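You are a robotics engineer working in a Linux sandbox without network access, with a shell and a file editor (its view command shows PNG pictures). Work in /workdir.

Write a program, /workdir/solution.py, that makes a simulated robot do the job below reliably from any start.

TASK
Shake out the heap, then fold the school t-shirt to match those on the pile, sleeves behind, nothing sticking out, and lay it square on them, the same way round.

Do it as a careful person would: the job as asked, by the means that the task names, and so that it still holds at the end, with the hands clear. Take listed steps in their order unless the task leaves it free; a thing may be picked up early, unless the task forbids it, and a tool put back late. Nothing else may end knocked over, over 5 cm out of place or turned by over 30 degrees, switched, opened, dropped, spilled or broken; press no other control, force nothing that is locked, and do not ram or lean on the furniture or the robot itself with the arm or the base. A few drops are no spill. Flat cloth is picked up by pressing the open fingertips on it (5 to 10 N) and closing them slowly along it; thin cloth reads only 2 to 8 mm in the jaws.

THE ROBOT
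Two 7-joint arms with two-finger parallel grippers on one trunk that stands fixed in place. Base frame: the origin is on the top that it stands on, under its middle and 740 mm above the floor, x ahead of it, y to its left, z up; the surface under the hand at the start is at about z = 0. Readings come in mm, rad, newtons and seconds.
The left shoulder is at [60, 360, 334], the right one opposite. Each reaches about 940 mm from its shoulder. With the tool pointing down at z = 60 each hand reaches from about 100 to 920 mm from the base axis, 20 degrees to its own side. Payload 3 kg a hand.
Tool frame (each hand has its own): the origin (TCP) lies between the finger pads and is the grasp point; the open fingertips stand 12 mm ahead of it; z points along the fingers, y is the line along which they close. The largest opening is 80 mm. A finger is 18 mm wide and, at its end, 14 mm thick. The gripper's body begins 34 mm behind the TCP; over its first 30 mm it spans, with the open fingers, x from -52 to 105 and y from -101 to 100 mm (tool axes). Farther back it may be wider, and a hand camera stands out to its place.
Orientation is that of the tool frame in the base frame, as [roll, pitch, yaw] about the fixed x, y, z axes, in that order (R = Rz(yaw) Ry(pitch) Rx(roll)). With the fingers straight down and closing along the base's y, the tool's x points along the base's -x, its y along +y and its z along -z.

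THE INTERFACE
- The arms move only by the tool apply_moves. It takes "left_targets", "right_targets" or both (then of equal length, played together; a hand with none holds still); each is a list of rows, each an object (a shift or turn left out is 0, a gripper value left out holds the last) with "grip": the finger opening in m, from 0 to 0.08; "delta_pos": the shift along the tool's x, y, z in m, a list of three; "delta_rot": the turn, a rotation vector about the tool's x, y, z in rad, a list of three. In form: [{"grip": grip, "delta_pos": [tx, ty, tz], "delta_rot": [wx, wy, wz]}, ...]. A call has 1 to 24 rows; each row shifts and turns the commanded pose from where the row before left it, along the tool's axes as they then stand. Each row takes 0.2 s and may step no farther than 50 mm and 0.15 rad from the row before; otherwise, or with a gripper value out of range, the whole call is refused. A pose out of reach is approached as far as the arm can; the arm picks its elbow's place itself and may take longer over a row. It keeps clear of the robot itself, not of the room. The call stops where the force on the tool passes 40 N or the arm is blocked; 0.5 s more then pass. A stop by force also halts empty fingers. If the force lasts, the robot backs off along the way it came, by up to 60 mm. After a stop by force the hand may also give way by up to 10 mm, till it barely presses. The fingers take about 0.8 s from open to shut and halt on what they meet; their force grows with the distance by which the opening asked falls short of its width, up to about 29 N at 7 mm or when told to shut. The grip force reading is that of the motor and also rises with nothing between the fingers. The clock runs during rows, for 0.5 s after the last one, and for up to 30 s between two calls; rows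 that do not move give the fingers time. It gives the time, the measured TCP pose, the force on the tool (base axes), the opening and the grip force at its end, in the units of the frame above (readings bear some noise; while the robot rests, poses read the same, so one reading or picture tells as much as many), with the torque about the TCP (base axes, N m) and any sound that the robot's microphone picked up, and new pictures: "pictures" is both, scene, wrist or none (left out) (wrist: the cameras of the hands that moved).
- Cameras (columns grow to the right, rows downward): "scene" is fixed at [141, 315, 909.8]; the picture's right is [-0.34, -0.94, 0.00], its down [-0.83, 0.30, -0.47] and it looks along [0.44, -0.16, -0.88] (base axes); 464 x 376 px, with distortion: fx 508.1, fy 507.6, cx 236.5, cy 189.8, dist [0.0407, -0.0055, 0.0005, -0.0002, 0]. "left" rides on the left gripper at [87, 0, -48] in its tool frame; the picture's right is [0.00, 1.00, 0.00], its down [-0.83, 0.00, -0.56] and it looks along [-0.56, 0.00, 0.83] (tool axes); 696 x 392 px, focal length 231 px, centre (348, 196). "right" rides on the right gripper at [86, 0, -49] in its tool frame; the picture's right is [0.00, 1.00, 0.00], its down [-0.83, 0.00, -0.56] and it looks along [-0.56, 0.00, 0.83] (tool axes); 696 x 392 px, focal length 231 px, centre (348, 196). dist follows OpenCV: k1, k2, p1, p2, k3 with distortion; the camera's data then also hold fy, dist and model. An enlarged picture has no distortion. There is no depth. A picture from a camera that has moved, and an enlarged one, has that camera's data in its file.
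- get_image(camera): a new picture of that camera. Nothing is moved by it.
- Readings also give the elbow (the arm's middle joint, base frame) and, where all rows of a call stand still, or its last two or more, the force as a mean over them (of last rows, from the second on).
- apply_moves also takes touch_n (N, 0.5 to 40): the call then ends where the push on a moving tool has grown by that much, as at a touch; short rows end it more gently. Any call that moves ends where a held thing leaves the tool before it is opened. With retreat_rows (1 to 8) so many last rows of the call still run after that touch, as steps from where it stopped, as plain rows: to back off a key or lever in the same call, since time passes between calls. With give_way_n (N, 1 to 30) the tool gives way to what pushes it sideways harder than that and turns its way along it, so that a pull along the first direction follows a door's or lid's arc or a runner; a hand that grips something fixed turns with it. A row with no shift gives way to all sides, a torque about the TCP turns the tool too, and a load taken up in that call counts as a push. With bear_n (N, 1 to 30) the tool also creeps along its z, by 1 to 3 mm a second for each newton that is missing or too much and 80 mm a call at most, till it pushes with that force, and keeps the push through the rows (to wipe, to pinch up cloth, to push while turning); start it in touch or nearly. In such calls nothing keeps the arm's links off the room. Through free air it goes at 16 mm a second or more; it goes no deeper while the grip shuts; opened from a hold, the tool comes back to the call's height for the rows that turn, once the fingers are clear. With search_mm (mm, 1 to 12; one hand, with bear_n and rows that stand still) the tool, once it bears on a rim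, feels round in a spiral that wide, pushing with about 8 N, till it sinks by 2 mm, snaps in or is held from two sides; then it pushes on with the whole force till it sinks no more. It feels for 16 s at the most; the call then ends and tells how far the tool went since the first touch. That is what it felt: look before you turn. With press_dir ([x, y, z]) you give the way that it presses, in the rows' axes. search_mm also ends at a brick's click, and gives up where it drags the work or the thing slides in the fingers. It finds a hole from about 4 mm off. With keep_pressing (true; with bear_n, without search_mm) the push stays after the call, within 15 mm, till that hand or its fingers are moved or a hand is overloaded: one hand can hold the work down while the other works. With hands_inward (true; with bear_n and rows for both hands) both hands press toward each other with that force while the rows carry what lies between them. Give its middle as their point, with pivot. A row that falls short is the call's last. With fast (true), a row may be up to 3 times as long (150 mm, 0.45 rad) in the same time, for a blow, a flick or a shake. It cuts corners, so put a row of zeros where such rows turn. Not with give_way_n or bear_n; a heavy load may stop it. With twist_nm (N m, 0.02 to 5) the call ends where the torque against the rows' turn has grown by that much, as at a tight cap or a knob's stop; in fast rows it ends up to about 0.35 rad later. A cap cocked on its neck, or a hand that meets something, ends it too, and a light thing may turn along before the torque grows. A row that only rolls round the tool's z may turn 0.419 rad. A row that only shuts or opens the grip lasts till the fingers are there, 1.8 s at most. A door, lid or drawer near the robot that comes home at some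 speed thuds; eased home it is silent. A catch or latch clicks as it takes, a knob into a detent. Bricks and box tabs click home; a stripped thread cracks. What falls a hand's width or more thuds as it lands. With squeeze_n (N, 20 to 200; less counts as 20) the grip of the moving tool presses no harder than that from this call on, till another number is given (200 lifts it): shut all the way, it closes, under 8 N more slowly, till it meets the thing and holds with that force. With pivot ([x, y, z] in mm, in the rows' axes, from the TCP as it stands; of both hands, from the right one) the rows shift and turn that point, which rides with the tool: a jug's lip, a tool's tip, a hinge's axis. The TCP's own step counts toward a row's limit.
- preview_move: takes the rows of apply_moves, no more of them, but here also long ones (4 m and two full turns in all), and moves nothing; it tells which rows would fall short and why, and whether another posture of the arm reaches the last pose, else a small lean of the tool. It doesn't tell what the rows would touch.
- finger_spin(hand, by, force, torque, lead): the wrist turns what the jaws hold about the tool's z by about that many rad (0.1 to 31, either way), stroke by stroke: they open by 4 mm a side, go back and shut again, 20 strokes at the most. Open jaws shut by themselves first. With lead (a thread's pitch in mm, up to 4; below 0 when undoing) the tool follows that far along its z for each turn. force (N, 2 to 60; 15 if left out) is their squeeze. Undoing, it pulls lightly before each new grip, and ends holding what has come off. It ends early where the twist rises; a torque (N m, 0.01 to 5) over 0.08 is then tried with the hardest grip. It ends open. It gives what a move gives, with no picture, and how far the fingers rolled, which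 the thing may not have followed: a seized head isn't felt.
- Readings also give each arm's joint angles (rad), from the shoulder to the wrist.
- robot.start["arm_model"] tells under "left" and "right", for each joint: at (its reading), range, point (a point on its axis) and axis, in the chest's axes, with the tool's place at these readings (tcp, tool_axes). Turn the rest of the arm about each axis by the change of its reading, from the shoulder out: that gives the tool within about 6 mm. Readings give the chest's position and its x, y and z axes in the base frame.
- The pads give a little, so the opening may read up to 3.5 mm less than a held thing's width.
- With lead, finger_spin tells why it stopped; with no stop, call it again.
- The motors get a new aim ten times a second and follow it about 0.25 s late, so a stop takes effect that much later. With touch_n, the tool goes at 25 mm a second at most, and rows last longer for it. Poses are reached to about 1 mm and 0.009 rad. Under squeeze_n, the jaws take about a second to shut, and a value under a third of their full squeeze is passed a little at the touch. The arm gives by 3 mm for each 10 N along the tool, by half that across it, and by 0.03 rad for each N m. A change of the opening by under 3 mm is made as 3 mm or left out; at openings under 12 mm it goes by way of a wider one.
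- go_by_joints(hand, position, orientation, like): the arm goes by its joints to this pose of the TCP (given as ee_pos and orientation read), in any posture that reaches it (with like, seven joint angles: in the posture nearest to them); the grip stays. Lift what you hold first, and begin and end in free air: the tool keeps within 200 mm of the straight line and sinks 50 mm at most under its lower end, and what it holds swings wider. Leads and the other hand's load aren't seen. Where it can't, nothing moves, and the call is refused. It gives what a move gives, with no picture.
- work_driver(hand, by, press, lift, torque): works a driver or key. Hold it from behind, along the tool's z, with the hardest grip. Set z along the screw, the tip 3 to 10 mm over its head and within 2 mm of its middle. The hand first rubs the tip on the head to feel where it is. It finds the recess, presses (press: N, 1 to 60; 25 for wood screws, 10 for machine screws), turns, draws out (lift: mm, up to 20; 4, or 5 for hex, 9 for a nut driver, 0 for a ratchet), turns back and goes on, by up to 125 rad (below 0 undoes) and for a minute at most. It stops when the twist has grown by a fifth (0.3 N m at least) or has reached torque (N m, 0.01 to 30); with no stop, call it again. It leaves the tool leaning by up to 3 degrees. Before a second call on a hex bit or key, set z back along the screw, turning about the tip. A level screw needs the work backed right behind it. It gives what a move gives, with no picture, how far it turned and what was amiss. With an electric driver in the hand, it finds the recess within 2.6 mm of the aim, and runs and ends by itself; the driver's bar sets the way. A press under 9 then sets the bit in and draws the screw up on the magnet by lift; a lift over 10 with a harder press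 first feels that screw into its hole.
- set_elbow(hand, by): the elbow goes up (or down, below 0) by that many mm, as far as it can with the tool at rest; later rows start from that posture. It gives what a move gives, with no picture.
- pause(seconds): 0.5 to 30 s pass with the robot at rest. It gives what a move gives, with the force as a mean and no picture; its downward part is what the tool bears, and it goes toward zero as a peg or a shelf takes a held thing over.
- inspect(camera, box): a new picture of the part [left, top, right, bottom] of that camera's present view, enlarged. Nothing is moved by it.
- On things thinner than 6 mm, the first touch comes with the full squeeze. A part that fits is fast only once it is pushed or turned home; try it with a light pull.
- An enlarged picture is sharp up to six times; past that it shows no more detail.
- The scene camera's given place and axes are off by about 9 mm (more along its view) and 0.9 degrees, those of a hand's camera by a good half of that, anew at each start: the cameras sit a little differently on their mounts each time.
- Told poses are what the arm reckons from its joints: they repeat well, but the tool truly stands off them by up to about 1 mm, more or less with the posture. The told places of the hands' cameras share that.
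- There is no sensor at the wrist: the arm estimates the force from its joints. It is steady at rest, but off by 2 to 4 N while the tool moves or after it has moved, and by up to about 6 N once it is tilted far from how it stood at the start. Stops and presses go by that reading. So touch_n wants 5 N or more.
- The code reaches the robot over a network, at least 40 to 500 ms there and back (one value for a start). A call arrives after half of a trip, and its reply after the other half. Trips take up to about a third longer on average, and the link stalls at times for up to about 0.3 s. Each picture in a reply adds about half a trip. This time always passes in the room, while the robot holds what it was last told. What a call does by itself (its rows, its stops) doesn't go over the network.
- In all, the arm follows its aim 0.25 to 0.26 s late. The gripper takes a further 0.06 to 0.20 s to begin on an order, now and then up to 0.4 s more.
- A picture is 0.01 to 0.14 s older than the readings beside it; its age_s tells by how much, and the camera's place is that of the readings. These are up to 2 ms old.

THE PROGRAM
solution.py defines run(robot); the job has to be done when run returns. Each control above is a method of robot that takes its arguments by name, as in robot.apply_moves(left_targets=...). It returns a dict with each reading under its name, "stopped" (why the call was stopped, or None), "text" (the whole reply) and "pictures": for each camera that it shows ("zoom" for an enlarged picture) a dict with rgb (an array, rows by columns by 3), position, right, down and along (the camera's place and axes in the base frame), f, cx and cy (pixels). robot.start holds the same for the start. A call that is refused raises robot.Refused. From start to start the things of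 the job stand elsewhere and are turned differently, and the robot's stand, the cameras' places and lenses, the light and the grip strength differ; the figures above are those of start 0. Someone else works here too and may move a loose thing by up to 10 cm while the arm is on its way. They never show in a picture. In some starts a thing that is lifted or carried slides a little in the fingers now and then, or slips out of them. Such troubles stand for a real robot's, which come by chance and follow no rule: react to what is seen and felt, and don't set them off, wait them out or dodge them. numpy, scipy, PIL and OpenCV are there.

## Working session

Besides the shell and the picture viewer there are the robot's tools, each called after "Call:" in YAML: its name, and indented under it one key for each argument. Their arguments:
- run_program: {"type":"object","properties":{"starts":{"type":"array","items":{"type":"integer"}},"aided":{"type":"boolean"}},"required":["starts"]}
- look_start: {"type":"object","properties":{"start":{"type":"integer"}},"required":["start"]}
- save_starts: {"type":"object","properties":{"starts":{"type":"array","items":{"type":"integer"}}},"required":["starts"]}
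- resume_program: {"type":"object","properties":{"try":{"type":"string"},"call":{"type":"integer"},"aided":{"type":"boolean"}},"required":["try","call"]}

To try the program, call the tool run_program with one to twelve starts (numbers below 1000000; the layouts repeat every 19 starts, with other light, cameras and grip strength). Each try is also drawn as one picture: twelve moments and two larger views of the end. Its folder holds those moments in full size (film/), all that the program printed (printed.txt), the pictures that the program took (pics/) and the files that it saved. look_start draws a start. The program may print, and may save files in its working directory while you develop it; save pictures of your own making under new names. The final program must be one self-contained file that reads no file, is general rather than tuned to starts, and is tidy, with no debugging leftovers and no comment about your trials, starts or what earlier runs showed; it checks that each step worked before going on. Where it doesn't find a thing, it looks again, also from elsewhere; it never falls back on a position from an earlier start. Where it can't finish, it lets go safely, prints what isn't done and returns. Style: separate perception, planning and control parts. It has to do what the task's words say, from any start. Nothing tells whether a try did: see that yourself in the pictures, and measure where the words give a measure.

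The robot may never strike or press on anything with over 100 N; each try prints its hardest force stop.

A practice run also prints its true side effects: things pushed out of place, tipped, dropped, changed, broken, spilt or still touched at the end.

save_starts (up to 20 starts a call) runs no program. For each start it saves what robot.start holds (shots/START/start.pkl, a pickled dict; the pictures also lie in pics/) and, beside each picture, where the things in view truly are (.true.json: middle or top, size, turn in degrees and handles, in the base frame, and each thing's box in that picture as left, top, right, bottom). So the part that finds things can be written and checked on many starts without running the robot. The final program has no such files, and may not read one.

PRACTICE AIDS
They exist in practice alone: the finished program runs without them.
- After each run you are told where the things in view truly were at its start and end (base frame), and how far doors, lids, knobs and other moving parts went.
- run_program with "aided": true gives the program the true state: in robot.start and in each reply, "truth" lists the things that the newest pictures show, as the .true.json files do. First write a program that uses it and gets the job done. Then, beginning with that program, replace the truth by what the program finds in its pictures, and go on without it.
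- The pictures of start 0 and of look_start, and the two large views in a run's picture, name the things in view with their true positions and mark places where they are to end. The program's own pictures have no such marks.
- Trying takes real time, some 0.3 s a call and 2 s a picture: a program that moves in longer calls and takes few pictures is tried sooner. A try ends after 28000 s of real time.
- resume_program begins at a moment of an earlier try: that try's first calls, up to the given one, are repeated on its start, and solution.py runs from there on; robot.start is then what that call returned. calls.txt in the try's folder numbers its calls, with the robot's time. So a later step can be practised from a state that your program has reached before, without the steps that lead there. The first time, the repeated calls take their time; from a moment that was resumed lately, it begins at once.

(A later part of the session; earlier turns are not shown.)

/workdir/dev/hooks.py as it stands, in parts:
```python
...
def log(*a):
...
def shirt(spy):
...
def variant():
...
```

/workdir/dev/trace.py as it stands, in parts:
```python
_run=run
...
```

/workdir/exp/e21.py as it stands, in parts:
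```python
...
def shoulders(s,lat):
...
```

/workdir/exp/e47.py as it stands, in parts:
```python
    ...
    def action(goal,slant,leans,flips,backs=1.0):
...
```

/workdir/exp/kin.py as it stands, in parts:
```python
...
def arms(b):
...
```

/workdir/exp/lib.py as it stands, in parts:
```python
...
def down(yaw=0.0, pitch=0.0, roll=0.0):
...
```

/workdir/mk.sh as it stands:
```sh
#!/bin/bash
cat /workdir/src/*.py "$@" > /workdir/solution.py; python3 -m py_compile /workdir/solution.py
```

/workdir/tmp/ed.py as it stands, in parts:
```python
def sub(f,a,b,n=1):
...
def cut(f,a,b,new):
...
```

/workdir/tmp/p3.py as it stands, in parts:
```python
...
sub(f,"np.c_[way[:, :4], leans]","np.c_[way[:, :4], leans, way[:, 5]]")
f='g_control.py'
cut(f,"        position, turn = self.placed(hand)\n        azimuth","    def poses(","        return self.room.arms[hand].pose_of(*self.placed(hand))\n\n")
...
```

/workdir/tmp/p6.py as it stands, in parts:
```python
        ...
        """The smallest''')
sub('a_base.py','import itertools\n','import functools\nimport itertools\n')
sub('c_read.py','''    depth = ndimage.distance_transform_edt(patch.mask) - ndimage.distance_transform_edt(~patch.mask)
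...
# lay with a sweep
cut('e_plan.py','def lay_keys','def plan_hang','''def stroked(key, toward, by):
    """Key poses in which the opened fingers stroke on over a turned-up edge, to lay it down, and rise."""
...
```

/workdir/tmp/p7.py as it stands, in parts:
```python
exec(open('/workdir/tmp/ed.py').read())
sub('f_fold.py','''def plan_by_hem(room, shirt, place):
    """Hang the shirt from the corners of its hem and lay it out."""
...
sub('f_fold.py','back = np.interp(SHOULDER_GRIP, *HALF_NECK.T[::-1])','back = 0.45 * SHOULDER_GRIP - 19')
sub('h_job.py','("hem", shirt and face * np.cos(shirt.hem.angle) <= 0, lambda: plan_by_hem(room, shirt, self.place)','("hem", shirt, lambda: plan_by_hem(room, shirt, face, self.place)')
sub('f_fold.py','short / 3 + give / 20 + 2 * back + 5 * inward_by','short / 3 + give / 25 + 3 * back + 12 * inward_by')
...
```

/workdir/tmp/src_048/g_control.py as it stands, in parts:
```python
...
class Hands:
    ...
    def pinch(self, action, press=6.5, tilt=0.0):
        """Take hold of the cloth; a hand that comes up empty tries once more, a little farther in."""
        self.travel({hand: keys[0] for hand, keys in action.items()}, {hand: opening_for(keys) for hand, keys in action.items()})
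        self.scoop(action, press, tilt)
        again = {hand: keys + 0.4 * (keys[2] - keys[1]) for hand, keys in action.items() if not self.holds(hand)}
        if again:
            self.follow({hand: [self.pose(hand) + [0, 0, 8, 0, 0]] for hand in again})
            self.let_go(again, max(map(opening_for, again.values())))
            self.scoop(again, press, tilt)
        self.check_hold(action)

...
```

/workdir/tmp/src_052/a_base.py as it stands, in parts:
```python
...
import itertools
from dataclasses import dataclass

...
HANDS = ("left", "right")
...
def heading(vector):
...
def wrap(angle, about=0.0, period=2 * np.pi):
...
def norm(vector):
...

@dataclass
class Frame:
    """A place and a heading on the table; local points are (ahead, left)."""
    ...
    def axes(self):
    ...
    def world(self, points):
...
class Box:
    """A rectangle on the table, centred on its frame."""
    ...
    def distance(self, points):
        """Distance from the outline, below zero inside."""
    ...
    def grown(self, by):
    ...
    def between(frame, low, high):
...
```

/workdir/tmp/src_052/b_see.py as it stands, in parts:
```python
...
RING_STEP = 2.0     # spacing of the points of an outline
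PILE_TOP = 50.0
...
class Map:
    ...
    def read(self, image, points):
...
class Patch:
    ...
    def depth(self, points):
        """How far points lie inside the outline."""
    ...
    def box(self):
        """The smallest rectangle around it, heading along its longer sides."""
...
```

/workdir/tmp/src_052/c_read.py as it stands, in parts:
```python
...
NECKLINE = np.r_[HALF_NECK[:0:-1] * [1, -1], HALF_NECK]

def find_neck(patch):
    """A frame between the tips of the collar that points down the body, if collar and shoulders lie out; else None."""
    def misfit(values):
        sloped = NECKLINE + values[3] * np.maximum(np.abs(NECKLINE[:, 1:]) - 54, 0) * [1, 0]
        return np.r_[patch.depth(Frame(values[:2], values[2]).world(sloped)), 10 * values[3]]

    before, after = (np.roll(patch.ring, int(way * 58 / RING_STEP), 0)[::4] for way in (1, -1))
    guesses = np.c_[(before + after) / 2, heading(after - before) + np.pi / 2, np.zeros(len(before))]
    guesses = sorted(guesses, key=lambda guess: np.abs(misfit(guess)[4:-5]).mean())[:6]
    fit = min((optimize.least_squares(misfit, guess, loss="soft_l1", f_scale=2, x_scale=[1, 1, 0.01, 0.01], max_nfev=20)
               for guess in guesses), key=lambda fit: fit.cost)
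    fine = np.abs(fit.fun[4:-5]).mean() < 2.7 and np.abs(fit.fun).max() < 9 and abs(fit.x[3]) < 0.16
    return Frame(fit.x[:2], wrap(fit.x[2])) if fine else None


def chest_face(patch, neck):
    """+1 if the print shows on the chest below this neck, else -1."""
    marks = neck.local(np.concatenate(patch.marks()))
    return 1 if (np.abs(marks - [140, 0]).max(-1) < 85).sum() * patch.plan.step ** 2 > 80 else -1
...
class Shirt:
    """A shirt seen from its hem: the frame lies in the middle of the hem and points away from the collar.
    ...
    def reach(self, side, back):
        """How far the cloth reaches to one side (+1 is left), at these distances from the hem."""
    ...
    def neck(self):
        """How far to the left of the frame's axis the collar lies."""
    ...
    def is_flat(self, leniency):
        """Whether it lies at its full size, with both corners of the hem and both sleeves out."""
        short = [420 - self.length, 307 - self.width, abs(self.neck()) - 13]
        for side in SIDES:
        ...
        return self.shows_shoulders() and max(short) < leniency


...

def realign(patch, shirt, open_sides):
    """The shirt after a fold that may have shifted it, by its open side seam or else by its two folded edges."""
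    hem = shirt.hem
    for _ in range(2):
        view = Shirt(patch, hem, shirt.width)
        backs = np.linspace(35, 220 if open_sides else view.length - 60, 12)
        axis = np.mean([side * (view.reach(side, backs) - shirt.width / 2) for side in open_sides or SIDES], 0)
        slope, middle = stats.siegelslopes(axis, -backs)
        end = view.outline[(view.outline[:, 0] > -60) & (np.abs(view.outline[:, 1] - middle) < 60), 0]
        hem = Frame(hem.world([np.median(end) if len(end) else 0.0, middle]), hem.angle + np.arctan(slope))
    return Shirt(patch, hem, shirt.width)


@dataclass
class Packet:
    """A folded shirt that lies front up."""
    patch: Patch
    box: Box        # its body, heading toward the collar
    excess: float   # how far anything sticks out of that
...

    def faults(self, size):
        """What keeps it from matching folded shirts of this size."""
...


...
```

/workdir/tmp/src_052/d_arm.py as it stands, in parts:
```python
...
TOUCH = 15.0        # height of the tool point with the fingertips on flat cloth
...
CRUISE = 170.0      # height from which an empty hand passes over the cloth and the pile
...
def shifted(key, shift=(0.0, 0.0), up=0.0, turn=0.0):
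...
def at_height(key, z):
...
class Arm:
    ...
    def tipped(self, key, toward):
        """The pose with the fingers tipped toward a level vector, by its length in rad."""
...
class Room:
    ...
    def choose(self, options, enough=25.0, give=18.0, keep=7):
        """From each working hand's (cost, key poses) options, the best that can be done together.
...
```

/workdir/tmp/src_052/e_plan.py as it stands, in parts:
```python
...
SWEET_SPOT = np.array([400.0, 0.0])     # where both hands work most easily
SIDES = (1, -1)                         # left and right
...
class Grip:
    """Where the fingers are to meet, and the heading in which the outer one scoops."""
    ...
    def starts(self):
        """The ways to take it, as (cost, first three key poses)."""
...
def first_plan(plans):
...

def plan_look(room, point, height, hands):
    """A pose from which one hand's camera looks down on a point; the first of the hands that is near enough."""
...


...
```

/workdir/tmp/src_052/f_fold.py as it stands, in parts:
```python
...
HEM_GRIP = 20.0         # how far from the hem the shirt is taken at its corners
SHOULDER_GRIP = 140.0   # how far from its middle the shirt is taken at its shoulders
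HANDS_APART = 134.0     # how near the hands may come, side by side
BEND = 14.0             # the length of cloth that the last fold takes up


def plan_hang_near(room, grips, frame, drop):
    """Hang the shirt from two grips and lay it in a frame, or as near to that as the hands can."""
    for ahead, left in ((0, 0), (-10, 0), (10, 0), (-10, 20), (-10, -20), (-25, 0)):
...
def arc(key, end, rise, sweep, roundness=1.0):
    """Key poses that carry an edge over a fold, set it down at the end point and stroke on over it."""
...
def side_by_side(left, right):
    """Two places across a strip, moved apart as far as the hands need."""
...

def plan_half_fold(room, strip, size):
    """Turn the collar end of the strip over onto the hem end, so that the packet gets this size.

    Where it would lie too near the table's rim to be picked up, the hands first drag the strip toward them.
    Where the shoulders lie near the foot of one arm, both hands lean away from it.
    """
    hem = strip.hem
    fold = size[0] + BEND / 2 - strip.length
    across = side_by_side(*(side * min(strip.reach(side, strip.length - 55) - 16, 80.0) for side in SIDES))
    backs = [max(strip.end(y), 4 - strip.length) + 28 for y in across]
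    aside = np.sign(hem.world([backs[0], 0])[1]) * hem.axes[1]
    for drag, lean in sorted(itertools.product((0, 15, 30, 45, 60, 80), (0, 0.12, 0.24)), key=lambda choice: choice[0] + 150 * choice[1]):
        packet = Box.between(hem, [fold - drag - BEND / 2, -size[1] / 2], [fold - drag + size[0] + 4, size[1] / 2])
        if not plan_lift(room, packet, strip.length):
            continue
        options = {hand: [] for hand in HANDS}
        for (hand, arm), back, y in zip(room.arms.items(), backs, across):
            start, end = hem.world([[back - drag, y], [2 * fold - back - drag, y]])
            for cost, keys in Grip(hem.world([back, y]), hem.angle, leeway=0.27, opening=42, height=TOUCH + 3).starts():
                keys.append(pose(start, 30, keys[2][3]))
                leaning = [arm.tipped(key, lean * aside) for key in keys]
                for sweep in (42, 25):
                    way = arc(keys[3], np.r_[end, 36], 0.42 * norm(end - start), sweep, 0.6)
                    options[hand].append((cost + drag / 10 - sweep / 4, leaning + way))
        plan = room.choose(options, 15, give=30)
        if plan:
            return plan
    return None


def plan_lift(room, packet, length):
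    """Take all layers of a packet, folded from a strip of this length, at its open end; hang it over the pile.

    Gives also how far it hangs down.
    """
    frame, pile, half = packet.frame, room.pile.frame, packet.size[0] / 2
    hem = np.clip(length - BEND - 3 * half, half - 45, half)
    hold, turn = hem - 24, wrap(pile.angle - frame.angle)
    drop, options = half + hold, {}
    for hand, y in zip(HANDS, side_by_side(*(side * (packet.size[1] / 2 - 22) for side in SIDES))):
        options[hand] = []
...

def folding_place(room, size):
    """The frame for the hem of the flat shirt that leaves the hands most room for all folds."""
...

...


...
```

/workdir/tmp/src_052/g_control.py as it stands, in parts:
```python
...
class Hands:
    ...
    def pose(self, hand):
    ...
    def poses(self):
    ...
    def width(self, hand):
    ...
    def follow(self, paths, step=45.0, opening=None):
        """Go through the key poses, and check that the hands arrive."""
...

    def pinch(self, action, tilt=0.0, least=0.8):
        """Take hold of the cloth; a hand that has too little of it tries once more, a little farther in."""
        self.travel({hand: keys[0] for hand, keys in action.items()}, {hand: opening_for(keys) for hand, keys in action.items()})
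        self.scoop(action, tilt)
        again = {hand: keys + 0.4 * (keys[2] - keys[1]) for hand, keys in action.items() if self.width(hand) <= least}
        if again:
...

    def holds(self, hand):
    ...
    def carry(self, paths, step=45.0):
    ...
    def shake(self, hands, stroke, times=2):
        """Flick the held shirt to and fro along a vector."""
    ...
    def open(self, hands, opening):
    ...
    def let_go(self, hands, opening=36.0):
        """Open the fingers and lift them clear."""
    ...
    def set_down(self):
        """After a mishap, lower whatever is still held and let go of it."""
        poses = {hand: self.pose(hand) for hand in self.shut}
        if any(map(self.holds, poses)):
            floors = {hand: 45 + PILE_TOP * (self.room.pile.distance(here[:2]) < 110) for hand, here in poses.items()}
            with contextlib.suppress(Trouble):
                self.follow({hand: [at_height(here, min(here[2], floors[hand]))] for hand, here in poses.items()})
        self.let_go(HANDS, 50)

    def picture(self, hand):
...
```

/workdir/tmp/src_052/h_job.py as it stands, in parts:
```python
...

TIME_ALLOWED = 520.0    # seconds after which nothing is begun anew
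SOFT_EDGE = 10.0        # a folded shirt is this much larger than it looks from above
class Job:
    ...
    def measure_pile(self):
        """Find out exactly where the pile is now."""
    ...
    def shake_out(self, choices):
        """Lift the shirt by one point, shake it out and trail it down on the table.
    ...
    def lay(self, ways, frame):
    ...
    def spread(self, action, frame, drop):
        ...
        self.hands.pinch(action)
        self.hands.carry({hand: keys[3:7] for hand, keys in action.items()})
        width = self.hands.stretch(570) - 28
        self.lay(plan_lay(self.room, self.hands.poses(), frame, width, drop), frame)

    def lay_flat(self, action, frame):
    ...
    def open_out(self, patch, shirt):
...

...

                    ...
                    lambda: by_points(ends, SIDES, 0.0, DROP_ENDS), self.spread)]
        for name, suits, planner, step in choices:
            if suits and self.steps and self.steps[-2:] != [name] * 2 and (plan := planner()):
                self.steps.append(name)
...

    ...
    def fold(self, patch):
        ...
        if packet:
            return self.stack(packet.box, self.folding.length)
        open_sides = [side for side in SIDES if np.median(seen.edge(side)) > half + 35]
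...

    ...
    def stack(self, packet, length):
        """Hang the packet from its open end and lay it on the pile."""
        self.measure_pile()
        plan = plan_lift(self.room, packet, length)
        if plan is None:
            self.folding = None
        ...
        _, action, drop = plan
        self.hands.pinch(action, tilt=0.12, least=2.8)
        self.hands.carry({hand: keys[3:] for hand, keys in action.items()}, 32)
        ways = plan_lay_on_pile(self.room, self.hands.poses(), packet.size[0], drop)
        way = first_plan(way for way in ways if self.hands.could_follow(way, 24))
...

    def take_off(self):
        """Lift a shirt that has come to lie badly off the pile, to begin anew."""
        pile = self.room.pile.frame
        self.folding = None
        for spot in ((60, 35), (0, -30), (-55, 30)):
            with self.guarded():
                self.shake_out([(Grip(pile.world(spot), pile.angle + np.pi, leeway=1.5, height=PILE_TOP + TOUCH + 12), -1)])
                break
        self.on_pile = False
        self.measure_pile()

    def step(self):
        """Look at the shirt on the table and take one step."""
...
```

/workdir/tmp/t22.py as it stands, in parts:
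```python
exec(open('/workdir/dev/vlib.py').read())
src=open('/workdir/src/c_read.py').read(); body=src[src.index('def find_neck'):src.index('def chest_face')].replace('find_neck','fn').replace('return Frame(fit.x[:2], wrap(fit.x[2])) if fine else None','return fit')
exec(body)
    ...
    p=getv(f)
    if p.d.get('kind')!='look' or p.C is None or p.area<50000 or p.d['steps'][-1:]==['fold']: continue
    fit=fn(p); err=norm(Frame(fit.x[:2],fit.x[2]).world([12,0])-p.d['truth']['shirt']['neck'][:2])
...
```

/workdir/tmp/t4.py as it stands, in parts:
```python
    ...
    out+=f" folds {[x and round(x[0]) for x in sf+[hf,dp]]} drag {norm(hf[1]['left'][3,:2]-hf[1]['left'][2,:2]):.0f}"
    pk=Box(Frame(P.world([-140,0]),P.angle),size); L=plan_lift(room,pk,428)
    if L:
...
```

```bash
cd /workdir; cat > tmp/e1.py <<'E'
exec(open('/workdir/tmp/ed.py').read())
cut('c_read.py','def find_neck(patch):','def chest_face','''def find_neck(patch):
    """A frame between the tips of the collar that points down the body, if collar and shoulders lie out; else None."""
    def misfit(values):
        sloped = NECKLINE + 0.1 * np.tanh(values[3]) * np.maximum(np.abs(NECKLINE[:, 1:]) - 54, 0) * [1, 0]
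        return np.r_[patch.depth(Frame(values[:2], values[2]).world(sloped)), values[3]]

    if patch.area < 75000:
        return None
    before, after = (np.roll(patch.ring, int(way * 58 / RING_STEP), 0)[::4] for way in (1, -1))
    guesses = np.c_[(before + after) / 2, heading(after - before) + np.pi / 2, np.zeros(len(before))]
    guesses = sorted(guesses, key=lambda guess: np.abs(misfit(guess)[2:-3]).mean())[:8]
    fit = min((optimize.least_squares(misfit, guess, loss="soft_l1", f_scale=2, x_scale=[1, 1, 0.01, 0.1], max_nfev=20)
               for guess in guesses), key=lambda fit: fit.cost)
    fine = np.abs(fit.fun[4:-5]).mean() < 3.6 and np.abs(fit.fun).max() < 12
    return Frame(fit.x[:2], wrap(fit.x[2])) if fine else None


''')
E
python3 tmp/e1.py; sed -i "s/replace('return Frame(fit.x\[:2\], wrap(fit.x\[2\])) if fine else None','return fit')/replace('return Frame(fit.x[:2], wrap(fit.x[2])) if fine else None','return fit')/; s/p.area<50000/p.area<75000/" tmp/t22.py; python3 tmp/t22.py | awk '$1>1.7 || $NF=="False"'
```

```text
0.8 052_3/v04 ['shoulders'] 135688 max 13.0 inner 1.8 slope -0.15 err 5 False
1.3 051_10/v04 ['sleeves'] 93754 max 24.8 inner 13.6 slope 0.31 err 7 False
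1.8 051_12/v05 ['hem'] 131923 max 3.0 inner 3.0 slope -0.08 err 11 True
1.8 052_3/v03 ['ends'] 105703 max 3.8 inner 3.8 slope -0.38 err 3 True
1.9 052_0/v03 ['ends'] 97166 max 3.8 inner 3.8 slope -0.00 err 7 True
1.9 052_16/v05 ['hem'] 125877 max 4.2 inner 4.2 slope -0.11 err 10 True
1.9 051_3/v04 ['sleeves'] 102600 max 31.2 inner 3.3 slope 0.04 err 6 False
2.2 052_5/v04 ['shoulders'] 123140 max 24.4 inner 4.5 slope -0.29 err 6 False
2.3 051_4/v11 ['sleeves'] 103653 max 22.6 inner 4.9 slope 0.62 err 7 False
2.4 052_12/v04 ['shoulders'] 129165 max 7.7 inner 7.7 slope 0.91 err 6 True
2.4 052_16/v06 ['shoulders'] 133443 max 4.4 inner 4.4 slope 0.91 err 9 True
2.5 051_3/v03 ['ends'] 96088 max 4.3 inner 4.3 slope 0.04 err 6 True
2.6 051_4/v10 ['ends'] 98851 max 4.9 inner 4.9 slope 0.20 err 9 True
2.9 052_2/v04 ['sleeves'] 112818 max 48.4 inner 7.3 slope -0.93 err 90 False
3.0 052_14/v04 ['shoulders'] 139710 max 5.9 inner 5.9 slope -0.01 err 7 True
3.0 052_16/v04 ['hem'] 120959 max 15.0 inner 8.0 slope -0.71 err 18 False
3.3 052_0/v04 ['shoulders'] 135555 max 7.8 inner 7.8 slope -0.07 err 7 True
3.5 052_17/v03 ['ends'] 97887 max 7.1 inner 7.1 slope -0.05 err 10 True
3.5 052_2/v03 ['ends'] 87686 max 6.6 inner 6.6 slope 0.13 err 13 True
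3.5 051_8/v10 ['sleeves'] 129754 max 10.2 inner 10.2 slope 0.35 err 17 True
3.5 051_0/v03 ['ends'] 94720 max 8.2 inner 8.2 slope 0.11 err 8 True
3.7 052_17/v04 ['sleeves'] 121670 max 19.5 inner 10.5 slope -1.72 err 139 False
3.8 051_16/v04 ['sleeves'] 124950 max 10.9 inner 10.9 slope 0.62 err 21 False
3.9 051_4/v07 ['ends'] 81312 max 26.6 inner 16.6 slope 0.09 err 262 False
4.0 051_2/v04 ['sleeves'] 90470 max 33.0 inner 10.2 slope -4.91 err 169 False
4.1 051_14/v11 ['ends'] 79550 max 22.7 inner 19.8 slope -0.45 err 276 False
4.3 052_16/v03 ['ends'] 118699 max 11.4 inner 8.4 slope -2.44 err 120 False
4.4 051_16/v08 ['sleeves'] 101802 max 22.3 inner 20.9 slope -0.66 err 140 False
4.5 051_10/v10 ['sleeves'] 106427 max 16.1 inner 12.5 slope -1.10 err 319 False
4.5 051_14/v04 ['sleeves'] 108429 max 21.6 inner 11.4 slope -12.54 err 126 False
4.5 051_4/v03 ['ends'] 112099 max 19.3 inner 19.3 slope -2.08 err 88 False
4.6 051_2/v03 ['ends'] 96606 max 29.2 inner 11.3 slope 0.01 err 151 False
4.7 052_6/v04 ['shoulders'] 108637 max 19.5 inner 14.0 slope -1.81 err 274 False
4.8 051_6/v04 ['sleeves'] 109440 max 11.0 inner 11.0 slope -1.85 err 277 False
4.8 052_18/v04 ['shoulders'] 118959 max 11.8 inner 11.8 slope -1.42 err 276 False
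4.9 051_5/v04 ['sleeves'] 103320 max 18.1 inner 12.5 slope -7.30 err 253 False
5.2 051_2/v08 ['sleeves'] 106880 max 26.5 inner 20.8 slope -1.74 err 94 False
5.3 051_8/v04 ['sleeves'] 109730 max 22.0 inner 19.8 slope -4.91 err 134 False
5.4 051_16/v10 ['ends'] 122424 max 23.0 inner 11.4 slope -2.55 err 134 False
5.4 051_12/v04 ['sleeves'] 111195 max 20.2 inner 20.0 slope -2.20 err 144 False
6.5 051_4/v04 ['sleeves'] 91156 max 22.3 inner 20.6 slope -1.90 err 148 False
```

```bash
cd /workdir; cat > tmp/e2.py <<'E'
exec(open('/workdir/tmp/ed.py').read())
sub('c_read.py',"np.abs(fit.fun[4:-5]).mean() < 3.6 and np.abs(fit.fun).max() < 12","np.abs(fit.fun[4:-5]).mean() < 3.7 and np.abs(fit.fun).max() < 14")
sub('c_read.py',"short = [420 - self.length, 307 - self.width, abs(self.neck()) - 13]","short = [416 - self.length, 298 - self.width, abs(self.neck()) - 16]")
cut('c_read.py','def realign(','@dataclass\nclass Packet','''def realign(patch, shirt, open_sides):
    """The shirt after a fold that may have shifted it.

    While a side is open, the axis runs from the hem's middle to the collar's; then between the two folded edges.
    """
    hem = shirt.hem
    for _ in range(2):
        view = Shirt(patch, hem, shirt.width)
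        backs = np.linspace(35, 220 if open_sides else view.length - 60, 12)
        axis = np.mean([side * (view.reach(side, backs) - shirt.width / 2) for side in open_sides or SIDES], 0)
        slope, middle = stats.siegelslopes(axis, -backs)
        end = view.outline[(view.outline[:, 0] > -60) & (np.abs(view.outline[:, 1] - middle) < 60), 0]
        hem = Frame(hem.world([np.median(end) if len(end) else 0.0, middle]), hem.angle + np.arctan(slope))
    view = Shirt(patch, hem, shirt.width)
    return Shirt(patch, Frame(hem.origin, hem.angle - view.neck() / view.length), shirt.width) if open_sides else view


''')
sub('f_fold.py','SHOULDER_GRIP = 140.0','SHOULDER_GRIP = 150.0')
sub('f_fold.py','''BEND = 14.0             # the length of cloth that the last fold takes up
''','''BEND = 14.0             # the length of cloth that the last fold takes up
FOLLOW = 18.0           # how far the lower half slides after the upper one in that fold
COLLAR_TO_DISC = 122.0  # from the tips of the collar to the middle of the print's disc
BITE = 36.0             # how much of each layer the fingers need to lift the packet
''')
cut('f_fold.py','def plan_half_fold(','def folding_place','''def plan_half_fold(room, strip, size):
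    """Turn the collar end of the strip over onto the hem end, so that the packet gets this size.

    Where it would lie too near the table's rim to be picked up, the hands first drag the strip toward them.
    Their wrists lean apart, and away from the foot of an arm that stands near the shoulders.
    """
    hem = strip.hem
    fold = size[0] + BEND / 2 - strip.length
    across = side_by_side(*(side * min(strip.reach(side, strip.length - 55) - 16, 80.0) for side in SIDES))
    backs = [max(strip.end(y), 4 - strip.length) + 28 for y in across]
    aside = np.sign(hem.world([backs[0], 0])[1]) * hem.axes[1]
    for spare, drag, lean in sorted(itertools.product((12, 0, -12), (0, 15, 30, 45, 60, 75, 90), (0, 0.12, 0.24)),
                                    key=lambda choice: choice[1] + 150 * choice[2] - 20 * choice[0]):
        heel = fold - drag + FOLLOW - BEND / 2 + spare
        if not plan_lift(room, Box.between(hem, [heel, -size[1] / 2], [heel + size[0], size[1] / 2]), size[0], strip.length):
            continue
        options = {hand: [] for hand in HANDS}
        for (hand, arm), side, back, y in zip(room.arms.items(), SIDES, backs, across):
            start, end = hem.world([[back - drag, y], [2 * fold - back - drag + FOLLOW, y]])
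            for cost, keys in Grip(hem.world([back, y]), hem.angle, leeway=0.27, opening=42, height=TOUCH + 3).starts():
                keys.append(pose(start, 30, keys[2][3]))
                leaning = [arm.tipped(key, lean * aside) for key in keys]
                for sweep, tip in ((52, 0.0), (52, 0.25), (40, 0.25), (25, 0.25)):
                    way = arc(keys[3], np.r_[end, 36], 0.42 * norm(end - start), sweep, 0.6)
                    way = [arm.tipped(key, [tip * share, -0.15 * side] @ hem.axes) for key, share in zip(way, np.clip(np.linspace(-0.4, 1.4, 10), 0, 1))]
                    options[hand].append((cost + drag / 10 - sweep / 2 + 8 * tip + 15 - spare / 2, leaning + way))
        plan = room.choose(options, 15, give=30)
        if plan:
            return plan
    return None


def plan_lift(room, packet, top, length):
    """Take all layers of a packet at its open end and hang it over the pile; gives also how far it hangs down.

    Its upper half is so long, of a strip of this length.
    """
    frame, pile, half = packet.frame, room.pile.frame, packet.size[0] / 2
    drop = np.clip(min(top - 10, length - BEND - top), 2 * half - 38, 2 * half) - BITE
    hold, turn, options = drop - half, wrap(pile.angle - frame.angle), {}
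    for hand, y in zip(HANDS, side_by_side(*(side * (packet.size[1] / 2 - 22) for side in SIDES))):
        options[hand] = []
        for cost, keys in Grip(frame.world([hold, y]), frame.angle + np.pi, leeway=0, opening=half + 4 - hold, height=TOUCH + 6).starts():
            keys += [pose(frame.world([hold - back, y]), z, keys[2][3]) for back, z in ((15, 70), (60, 150), (110, PILE_TOP + drop + 45))]
            last = pose(pile.world([20, y]), PILE_TOP + drop + 45, keys[2][3] + turn)
            options[hand] += [(cost + 10 * back, keys + [room.arms[hand].tipped(last, -back * pile.axes[0])]) for back in (0, 0.3, 0.6)]
    plan = room.choose(options, 15, give=40)
    return plan and (*plan, drop)


''')
sub('c_read.py','''    def faults(self, size):''','''    def upper_length(self):
        """From the fold to the tips of the collar."""
        return self.box.size[0] / 2 + self.disc[0] + COLLAR_TO_DISC

    def faults(self, size):''')
sub('f_fold.py','COLLAR_TO_DISC = 122.0  # from the tips of the collar to the middle of the print\'s disc\n','')
sub('c_read.py','@dataclass\nclass Packet','COLLAR_TO_DISC = 122.0      # from the tips of the collar to the middle of the print\'s disc\n\n\n@dataclass\nclass Packet')
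sub('h_job.py','return self.stack(packet.box, self.folding.length)','return self.stack(packet, self.folding.length)')
sub('h_job.py','''        plan = plan_lift(self.room, packet, length)
''','''        plan = first_plan(plan_lift(replace(self.room, table=self.room.table.grown(more)), packet.box, packet.upper_length(), length)
                          for more in (0, 10))
''')
sub('h_job.py','self.hands.pinch(action, tilt=0.12, least=2.8)','self.hands.pinch(action, tilt=0.12)')
sub('h_job.py','self.hands.poses(), packet.size[0], drop)','self.hands.poses(), packet.box.size[0], drop)')
sub('a_base.py','from dataclasses import dataclass','from dataclasses import dataclass, replace')
sub('g_control.py','def pinch(self, action, tilt=0.0, least=0.8):','def pinch(self, action, tilt=0.0):')
sub('g_control.py','a hand that has too little of it tries','a hand that misses it tries')
sub('g_control.py','if self.width(hand) <= least}','if not self.holds(hand)}')
E
python3 tmp/e2.py; sed -i 's/L=plan_lift(room,pk,428)/L=plan_lift(room,pk,222,428)/' tmp/t4.py; time python3 tmp/t4.py
```

```text
0 rim 725 pile [ 312.4 -459.1] -0.15 place [603.8  37.6] 0.15 free 83 t6.1 folds [15, 15, 16, 15] drag 45 ways 9 heel 10 [[0.1, -0.56], [0.39, 0.0]]
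2 rim 668 pile [ 313.4 -306.9] -0.23 place [573.8 112.6] 0.15 free 32 t28.8 folds [15, 5, -14, -6] drag 75 ways 9 heel 10 [[-0.17, -0.1], [0.82, 0.22]]
3 rim 670 pile [ 286.6 -308.6] 0.29 place [550.4 134.4] 0.30 free 14 t41.0 folds [6, 6, 3, -3] drag 45 ways 9 heel 10 [[-0.47, -0.55], [0.66, 0.0]]
4 rim 665 pile [ 297.9 -291.2] 0.34 place [588.8 112.6] 0.15 free 17 t46.3 folds [15, -2, -10, -20] drag 90
5 rim 721 pile [ 342.2 -381. ] -0.06 place [558.8 -52.6] -0.15 free 47 t12.4 folds [15, 11, 13, 13] drag 0 ways 9 heel 10 [[0.1, -0.28], [0.45, 0.0]]
6 rim 710 pile [ 351.1 -396.2] 0.23 place [588.8  52.6] 0.15 free 79 t12.7 folds [15, 12, 16, 15] drag 45 ways 9 heel 10 [[-0.19, -0.6], [0.24, 0.0]]
7 rim 677 pile [ 306.7 -317.7] 0.12 place [573.8  97.6] 0.15 free 39 t31.4 folds [15, 10, -4, 11] drag 60 ways 9 heel 10 [[0.06, -0.6], [0.63, 0.0]]
8 rim 665 pile [ 304.9 -488.5] 0.45 place [543.8 -52.6] -0.15 free 81 t36.5 folds [15, 13, 1, 0] drag 45 ways 8 heel 10 [[-0.73, -0.81], [0.39, 0.08]]
9 rim 720 pile [ 335.8 -366. ] -0.02 place [588.8  52.6] 0.15 free 40 t12.4 folds [15, 12, 14, 15] drag 30 ways 9 heel 10 [[0.08, -0.29], [0.48, 0.0]]
10 rim 715 pile [ 322.  -321.1] -0.05 place [591.7  30. ] 0.00 free 17 t5.9 folds [15, 9, 6, 21] drag 30 ways 9 heel 10 [[0.09, -0.28], [0.65, 0.2]]
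12 rim 670 pile [ 300.6 -491.1] -0.16 place [561.7  -0. ] 0.00 free 93 t37.9 folds [15, 5, 3, 6] drag 45 ways 9 heel 10 [[-0.09, -0.8], [0.33, 0.0]]
13 rim 675 pile [ 298.7 -345.6] -0.25 place [576.7  15. ] 0.00 free 13 t33.2 folds [15, 5, -1, 10] drag 60 ways 9 heel 10 [[-0.18, -0.1], [0.85, 0.01]]
14 rim 705 pile [ 316.7 -438. ] -0.50 place [573.8 -52.6] -0.15 free 69 t12.1 folds [15, 13, 14, 15] drag 30 ways 9 heel 10 [[0.07, -0.35], [0.63, 0.0]]
15 rim 670 pile [ 305.4 -519.7] 0.18 place [561.7  -0. ] 0.00 free 93 t38.8 folds [15, 5, 3, 6] drag 45 ways 6 heel 22 [[-0.45, -0.6], [0.03, 0.0]]
16 rim 716 pile [ 314.2 -458.8] -0.13 place [558.8  52.6] 0.15 free 96 t13.0 folds [11, 13, 10, 10] drag 0 ways 9 heel 10 [[0.08, -0.56], [0.39, 0.0]]
17 rim 660 pile [ 265.3 -522.2] -0.13 place [543.8 -52.6] -0.15 free 78 t34.8 folds [15, 13, 1, 0] drag 45 ways 6 heel 22 [[-0.4, -0.87], [0.24, 0.0]]
18 rim 721 pile [ 313.  -416.7] 0.11 place [558.8 -52.6] -0.15 free 94 t12.6 folds [15, 12, 13, 12] drag 0 ways 9 heel 10 [[-0.12, -0.86], [0.39, 0.0]]
real	7m19.445s
user	7m10.257s
sys	0m1.448s
```

```bash
cd /workdir; cat > tmp/e3.py <<'E'
exec(open('/workdir/tmp/ed.py').read())
cut('f_fold.py','    for spare, drag, lean in sorted(','        options = {hand: [] for hand in HANDS}\n        for (hand, arm), side, back','''    packets = ((drag, Box(Frame(hem.world([fold + FOLLOW - drag + (size[0] - BEND) / 2, 0]), hem.angle), size)) for drag in range(-12, 100, 12))
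    needed = next((drag for drag, packet in packets if plan_lift(room, packet, size[0], strip.length)), None)
    for spare, lean in itertools.product((12, 0, -12) if needed is not None else (), (0, 0.12, 0.24)):
        drag = max(needed + spare, 0)
''')
sub('g_control.py','''        """After a mishap, lower whatever is still held and let go of it."""
        poses = {hand: self.pose(hand) for hand in self.shut}
        if any(map(self.holds, poses)):
            floors = {hand: 45 + PILE_TOP * (self.room.pile.distance(here[:2]) < 110) for hand, here in poses.items()}
            with contextlib.suppress(Trouble):
                self.follow({hand: [at_height(here, min(here[2], floors[hand]))] for hand, here in poses.items()})
        self.let_go(HANDS, 50)
''','''        """After a mishap, lower whatever is still held and let go of it."""
        holding = [hand for hand in self.shut if self.holds(hand)]
        if holding:
            with contextlib.suppress(Trouble):
                self.follow(plan_set_down(self.room, self.poses(), holding))
        self.let_go(HANDS, 50)
''')
sub('e_plan.py','def plan_look(','''def plan_set_down(room, poses, holding):
    """Ways to lower what hangs from the hands, if possible over the free middle of the table."""
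    held = np.mean([poses[hand] for hand in holding], 0)
    for share in (1.0, 0.7, 0.4) if held[2] > CRUISE else ():
        moved = {hand: shifted(here, share * (SWEET_SPOT + [0, 60] - held[:2])) for hand, here in poses.items()}
        plan = room.choose({hand: [(0.0, [poses[hand], key, at_height(key, 45 if hand in holding else key[2])])] for hand, key in moved.items()})
        if plan:
            return plan[1]
    floors = {hand: 45 + PILE_TOP * (room.pile.distance(poses[hand][:2]) < 110) for hand in holding}
    return {hand: [at_height(poses[hand], min(poses[hand][2], floors[hand]))] for hand in holding}


def plan_look(''')
cut('h_job.py','        for name, suits, planner, step in choices:','            if suits and self.steps','''        for name, suits, planner, step in sorted(choices, key=lambda choice: not (face > 0 and choice[0] == "hem")):
''')
sub('h_job.py','''        self.hands.carry({hand: keys[3:7] for hand, keys in action.items()})
        self.lay(action, frame)''','''        self.hands.carry({hand: keys[3:7] for hand, keys in action.items()})
        if SHAKE:
            self.hands.shake(HANDS, SHAKE)
        self.lay(action, frame)''')
sub('h_job.py','TIME_ALLOWED =','SHAKE = None\nTIME_ALLOWED =')
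cut('h_job.py','    def take_off(self):','    def step(self):','''    def take_off(self):
        """Lift a shirt that has come to lie badly off the pile, to begin anew."""
        pile = self.room.pile.frame
        self.folding = None
        spots = np.roll([(55, 60), (55, -60), (0, 0), (-55, 40), (-55, -40)], -self.mishaps, 0)
        self.shake_out([(Grip(pile.world(spot), pile.angle + np.pi, leeway=1.5, height=PILE_TOP + TOUCH + 12), -1) for spot in spots])
        self.on_pile = False
        self.measure_pile()

''')
E
python3 tmp/e3.py; time python3 tmp/t4.py 0 2 4 8 17
```

```text
0 rim 725 pile [ 312.4 -459.1] -0.15 place [580.4 -89.4] -0.30 free 83 t8.1 folds [15, 15, 17, 12] drag 24 ways 9 heel 10 [[0.1, -0.56], [0.39, 0.0]]
2 rim 668 pile [ 313.4 -306.9] -0.23 place [573.8 112.6] 0.15 free 32 t16.2 folds [15, 5, -16, -6] drag 72 ways 9 heel 10 [[-0.17, -0.1], [0.82, 0.22]]
4 rim 665 pile [ 297.9 -291.2] 0.34 place [588.8 112.6] 0.15 free 17 t19.7 folds [15, -2, -10, -20] drag 84
8 rim 665 pile [ 304.9 -488.5] 0.45 place [543.8 -52.6] -0.15 free 81 t13.6 folds [15, 13, 2, 0] drag 36 ways 8 heel 10 [[-0.73, -0.81], [0.39, 0.08]]
17 rim 660 pile [ 265.3 -522.2] -0.13 place [558.8  82.6] 0.15 free 63 t20.9 folds [13, 15, 4, 0] drag 60 ways 6 heel 22 [[-0.4, -0.87], [0.24, 0.0]]
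real	1m25.299s
user	1m22.845s
sys	0m0.639s
```

```bash
cd /workdir; cat > exp/e42.py <<'E'
def main(spy):
    global TIME_ALLOWED, SHAKE, BITE
    TIME_ALLOWED=260
    v=variant(); SHAKE=(None,[0,0,-70])[v%2]; BITE=(36.,44.)[v//2%2]
    log('SHAKE',SHAKE,'BITE',BITE)
    _run(spy)
E
python3 tmp/dry.py 052_start0/v03 052_start6/v03 052_start0/v04 052_start0/v05:v04 052_start0/v06:v04 052_start0/v07:v04 052_start3/v06:v04 052_start3/v07:v04 052_start17/v09:v06 2>&1 | tail -20; rm -rf tmp/var[0-9]*; ./mk.sh dev/hooks.py dev/trace.py exp/e42.py; rm -rf tmp/src_053; cp -r src tmp/src_053
```

```text
052_start0/v03 ['ends', 'shoulders'] cpu 0.5 sim 17
052_start6/v03 ['ends', 'hem'] cpu 0.6 sim 18
052_start0/v04 ['shoulders', 'flat', 'fold'] cpu 1.0 sim 14
052_start0/v05 ['fold', 'fold'] cpu 0.2 sim 10
052_start0/v06 ['fold', 'fold'] cpu 0.2 sim 13
052_start0/v07 ['fold', 'stack'] cpu 1.0 sim 19
052_start3/v06 ['fold', 'fold'] cpu 0.4 sim 13
052_start3/v07 ['fold', 'stack'] cpu 0.9 sim 18
052_start17/v09 ['fold', 'stack'] cpu 0.5 sim 20
```

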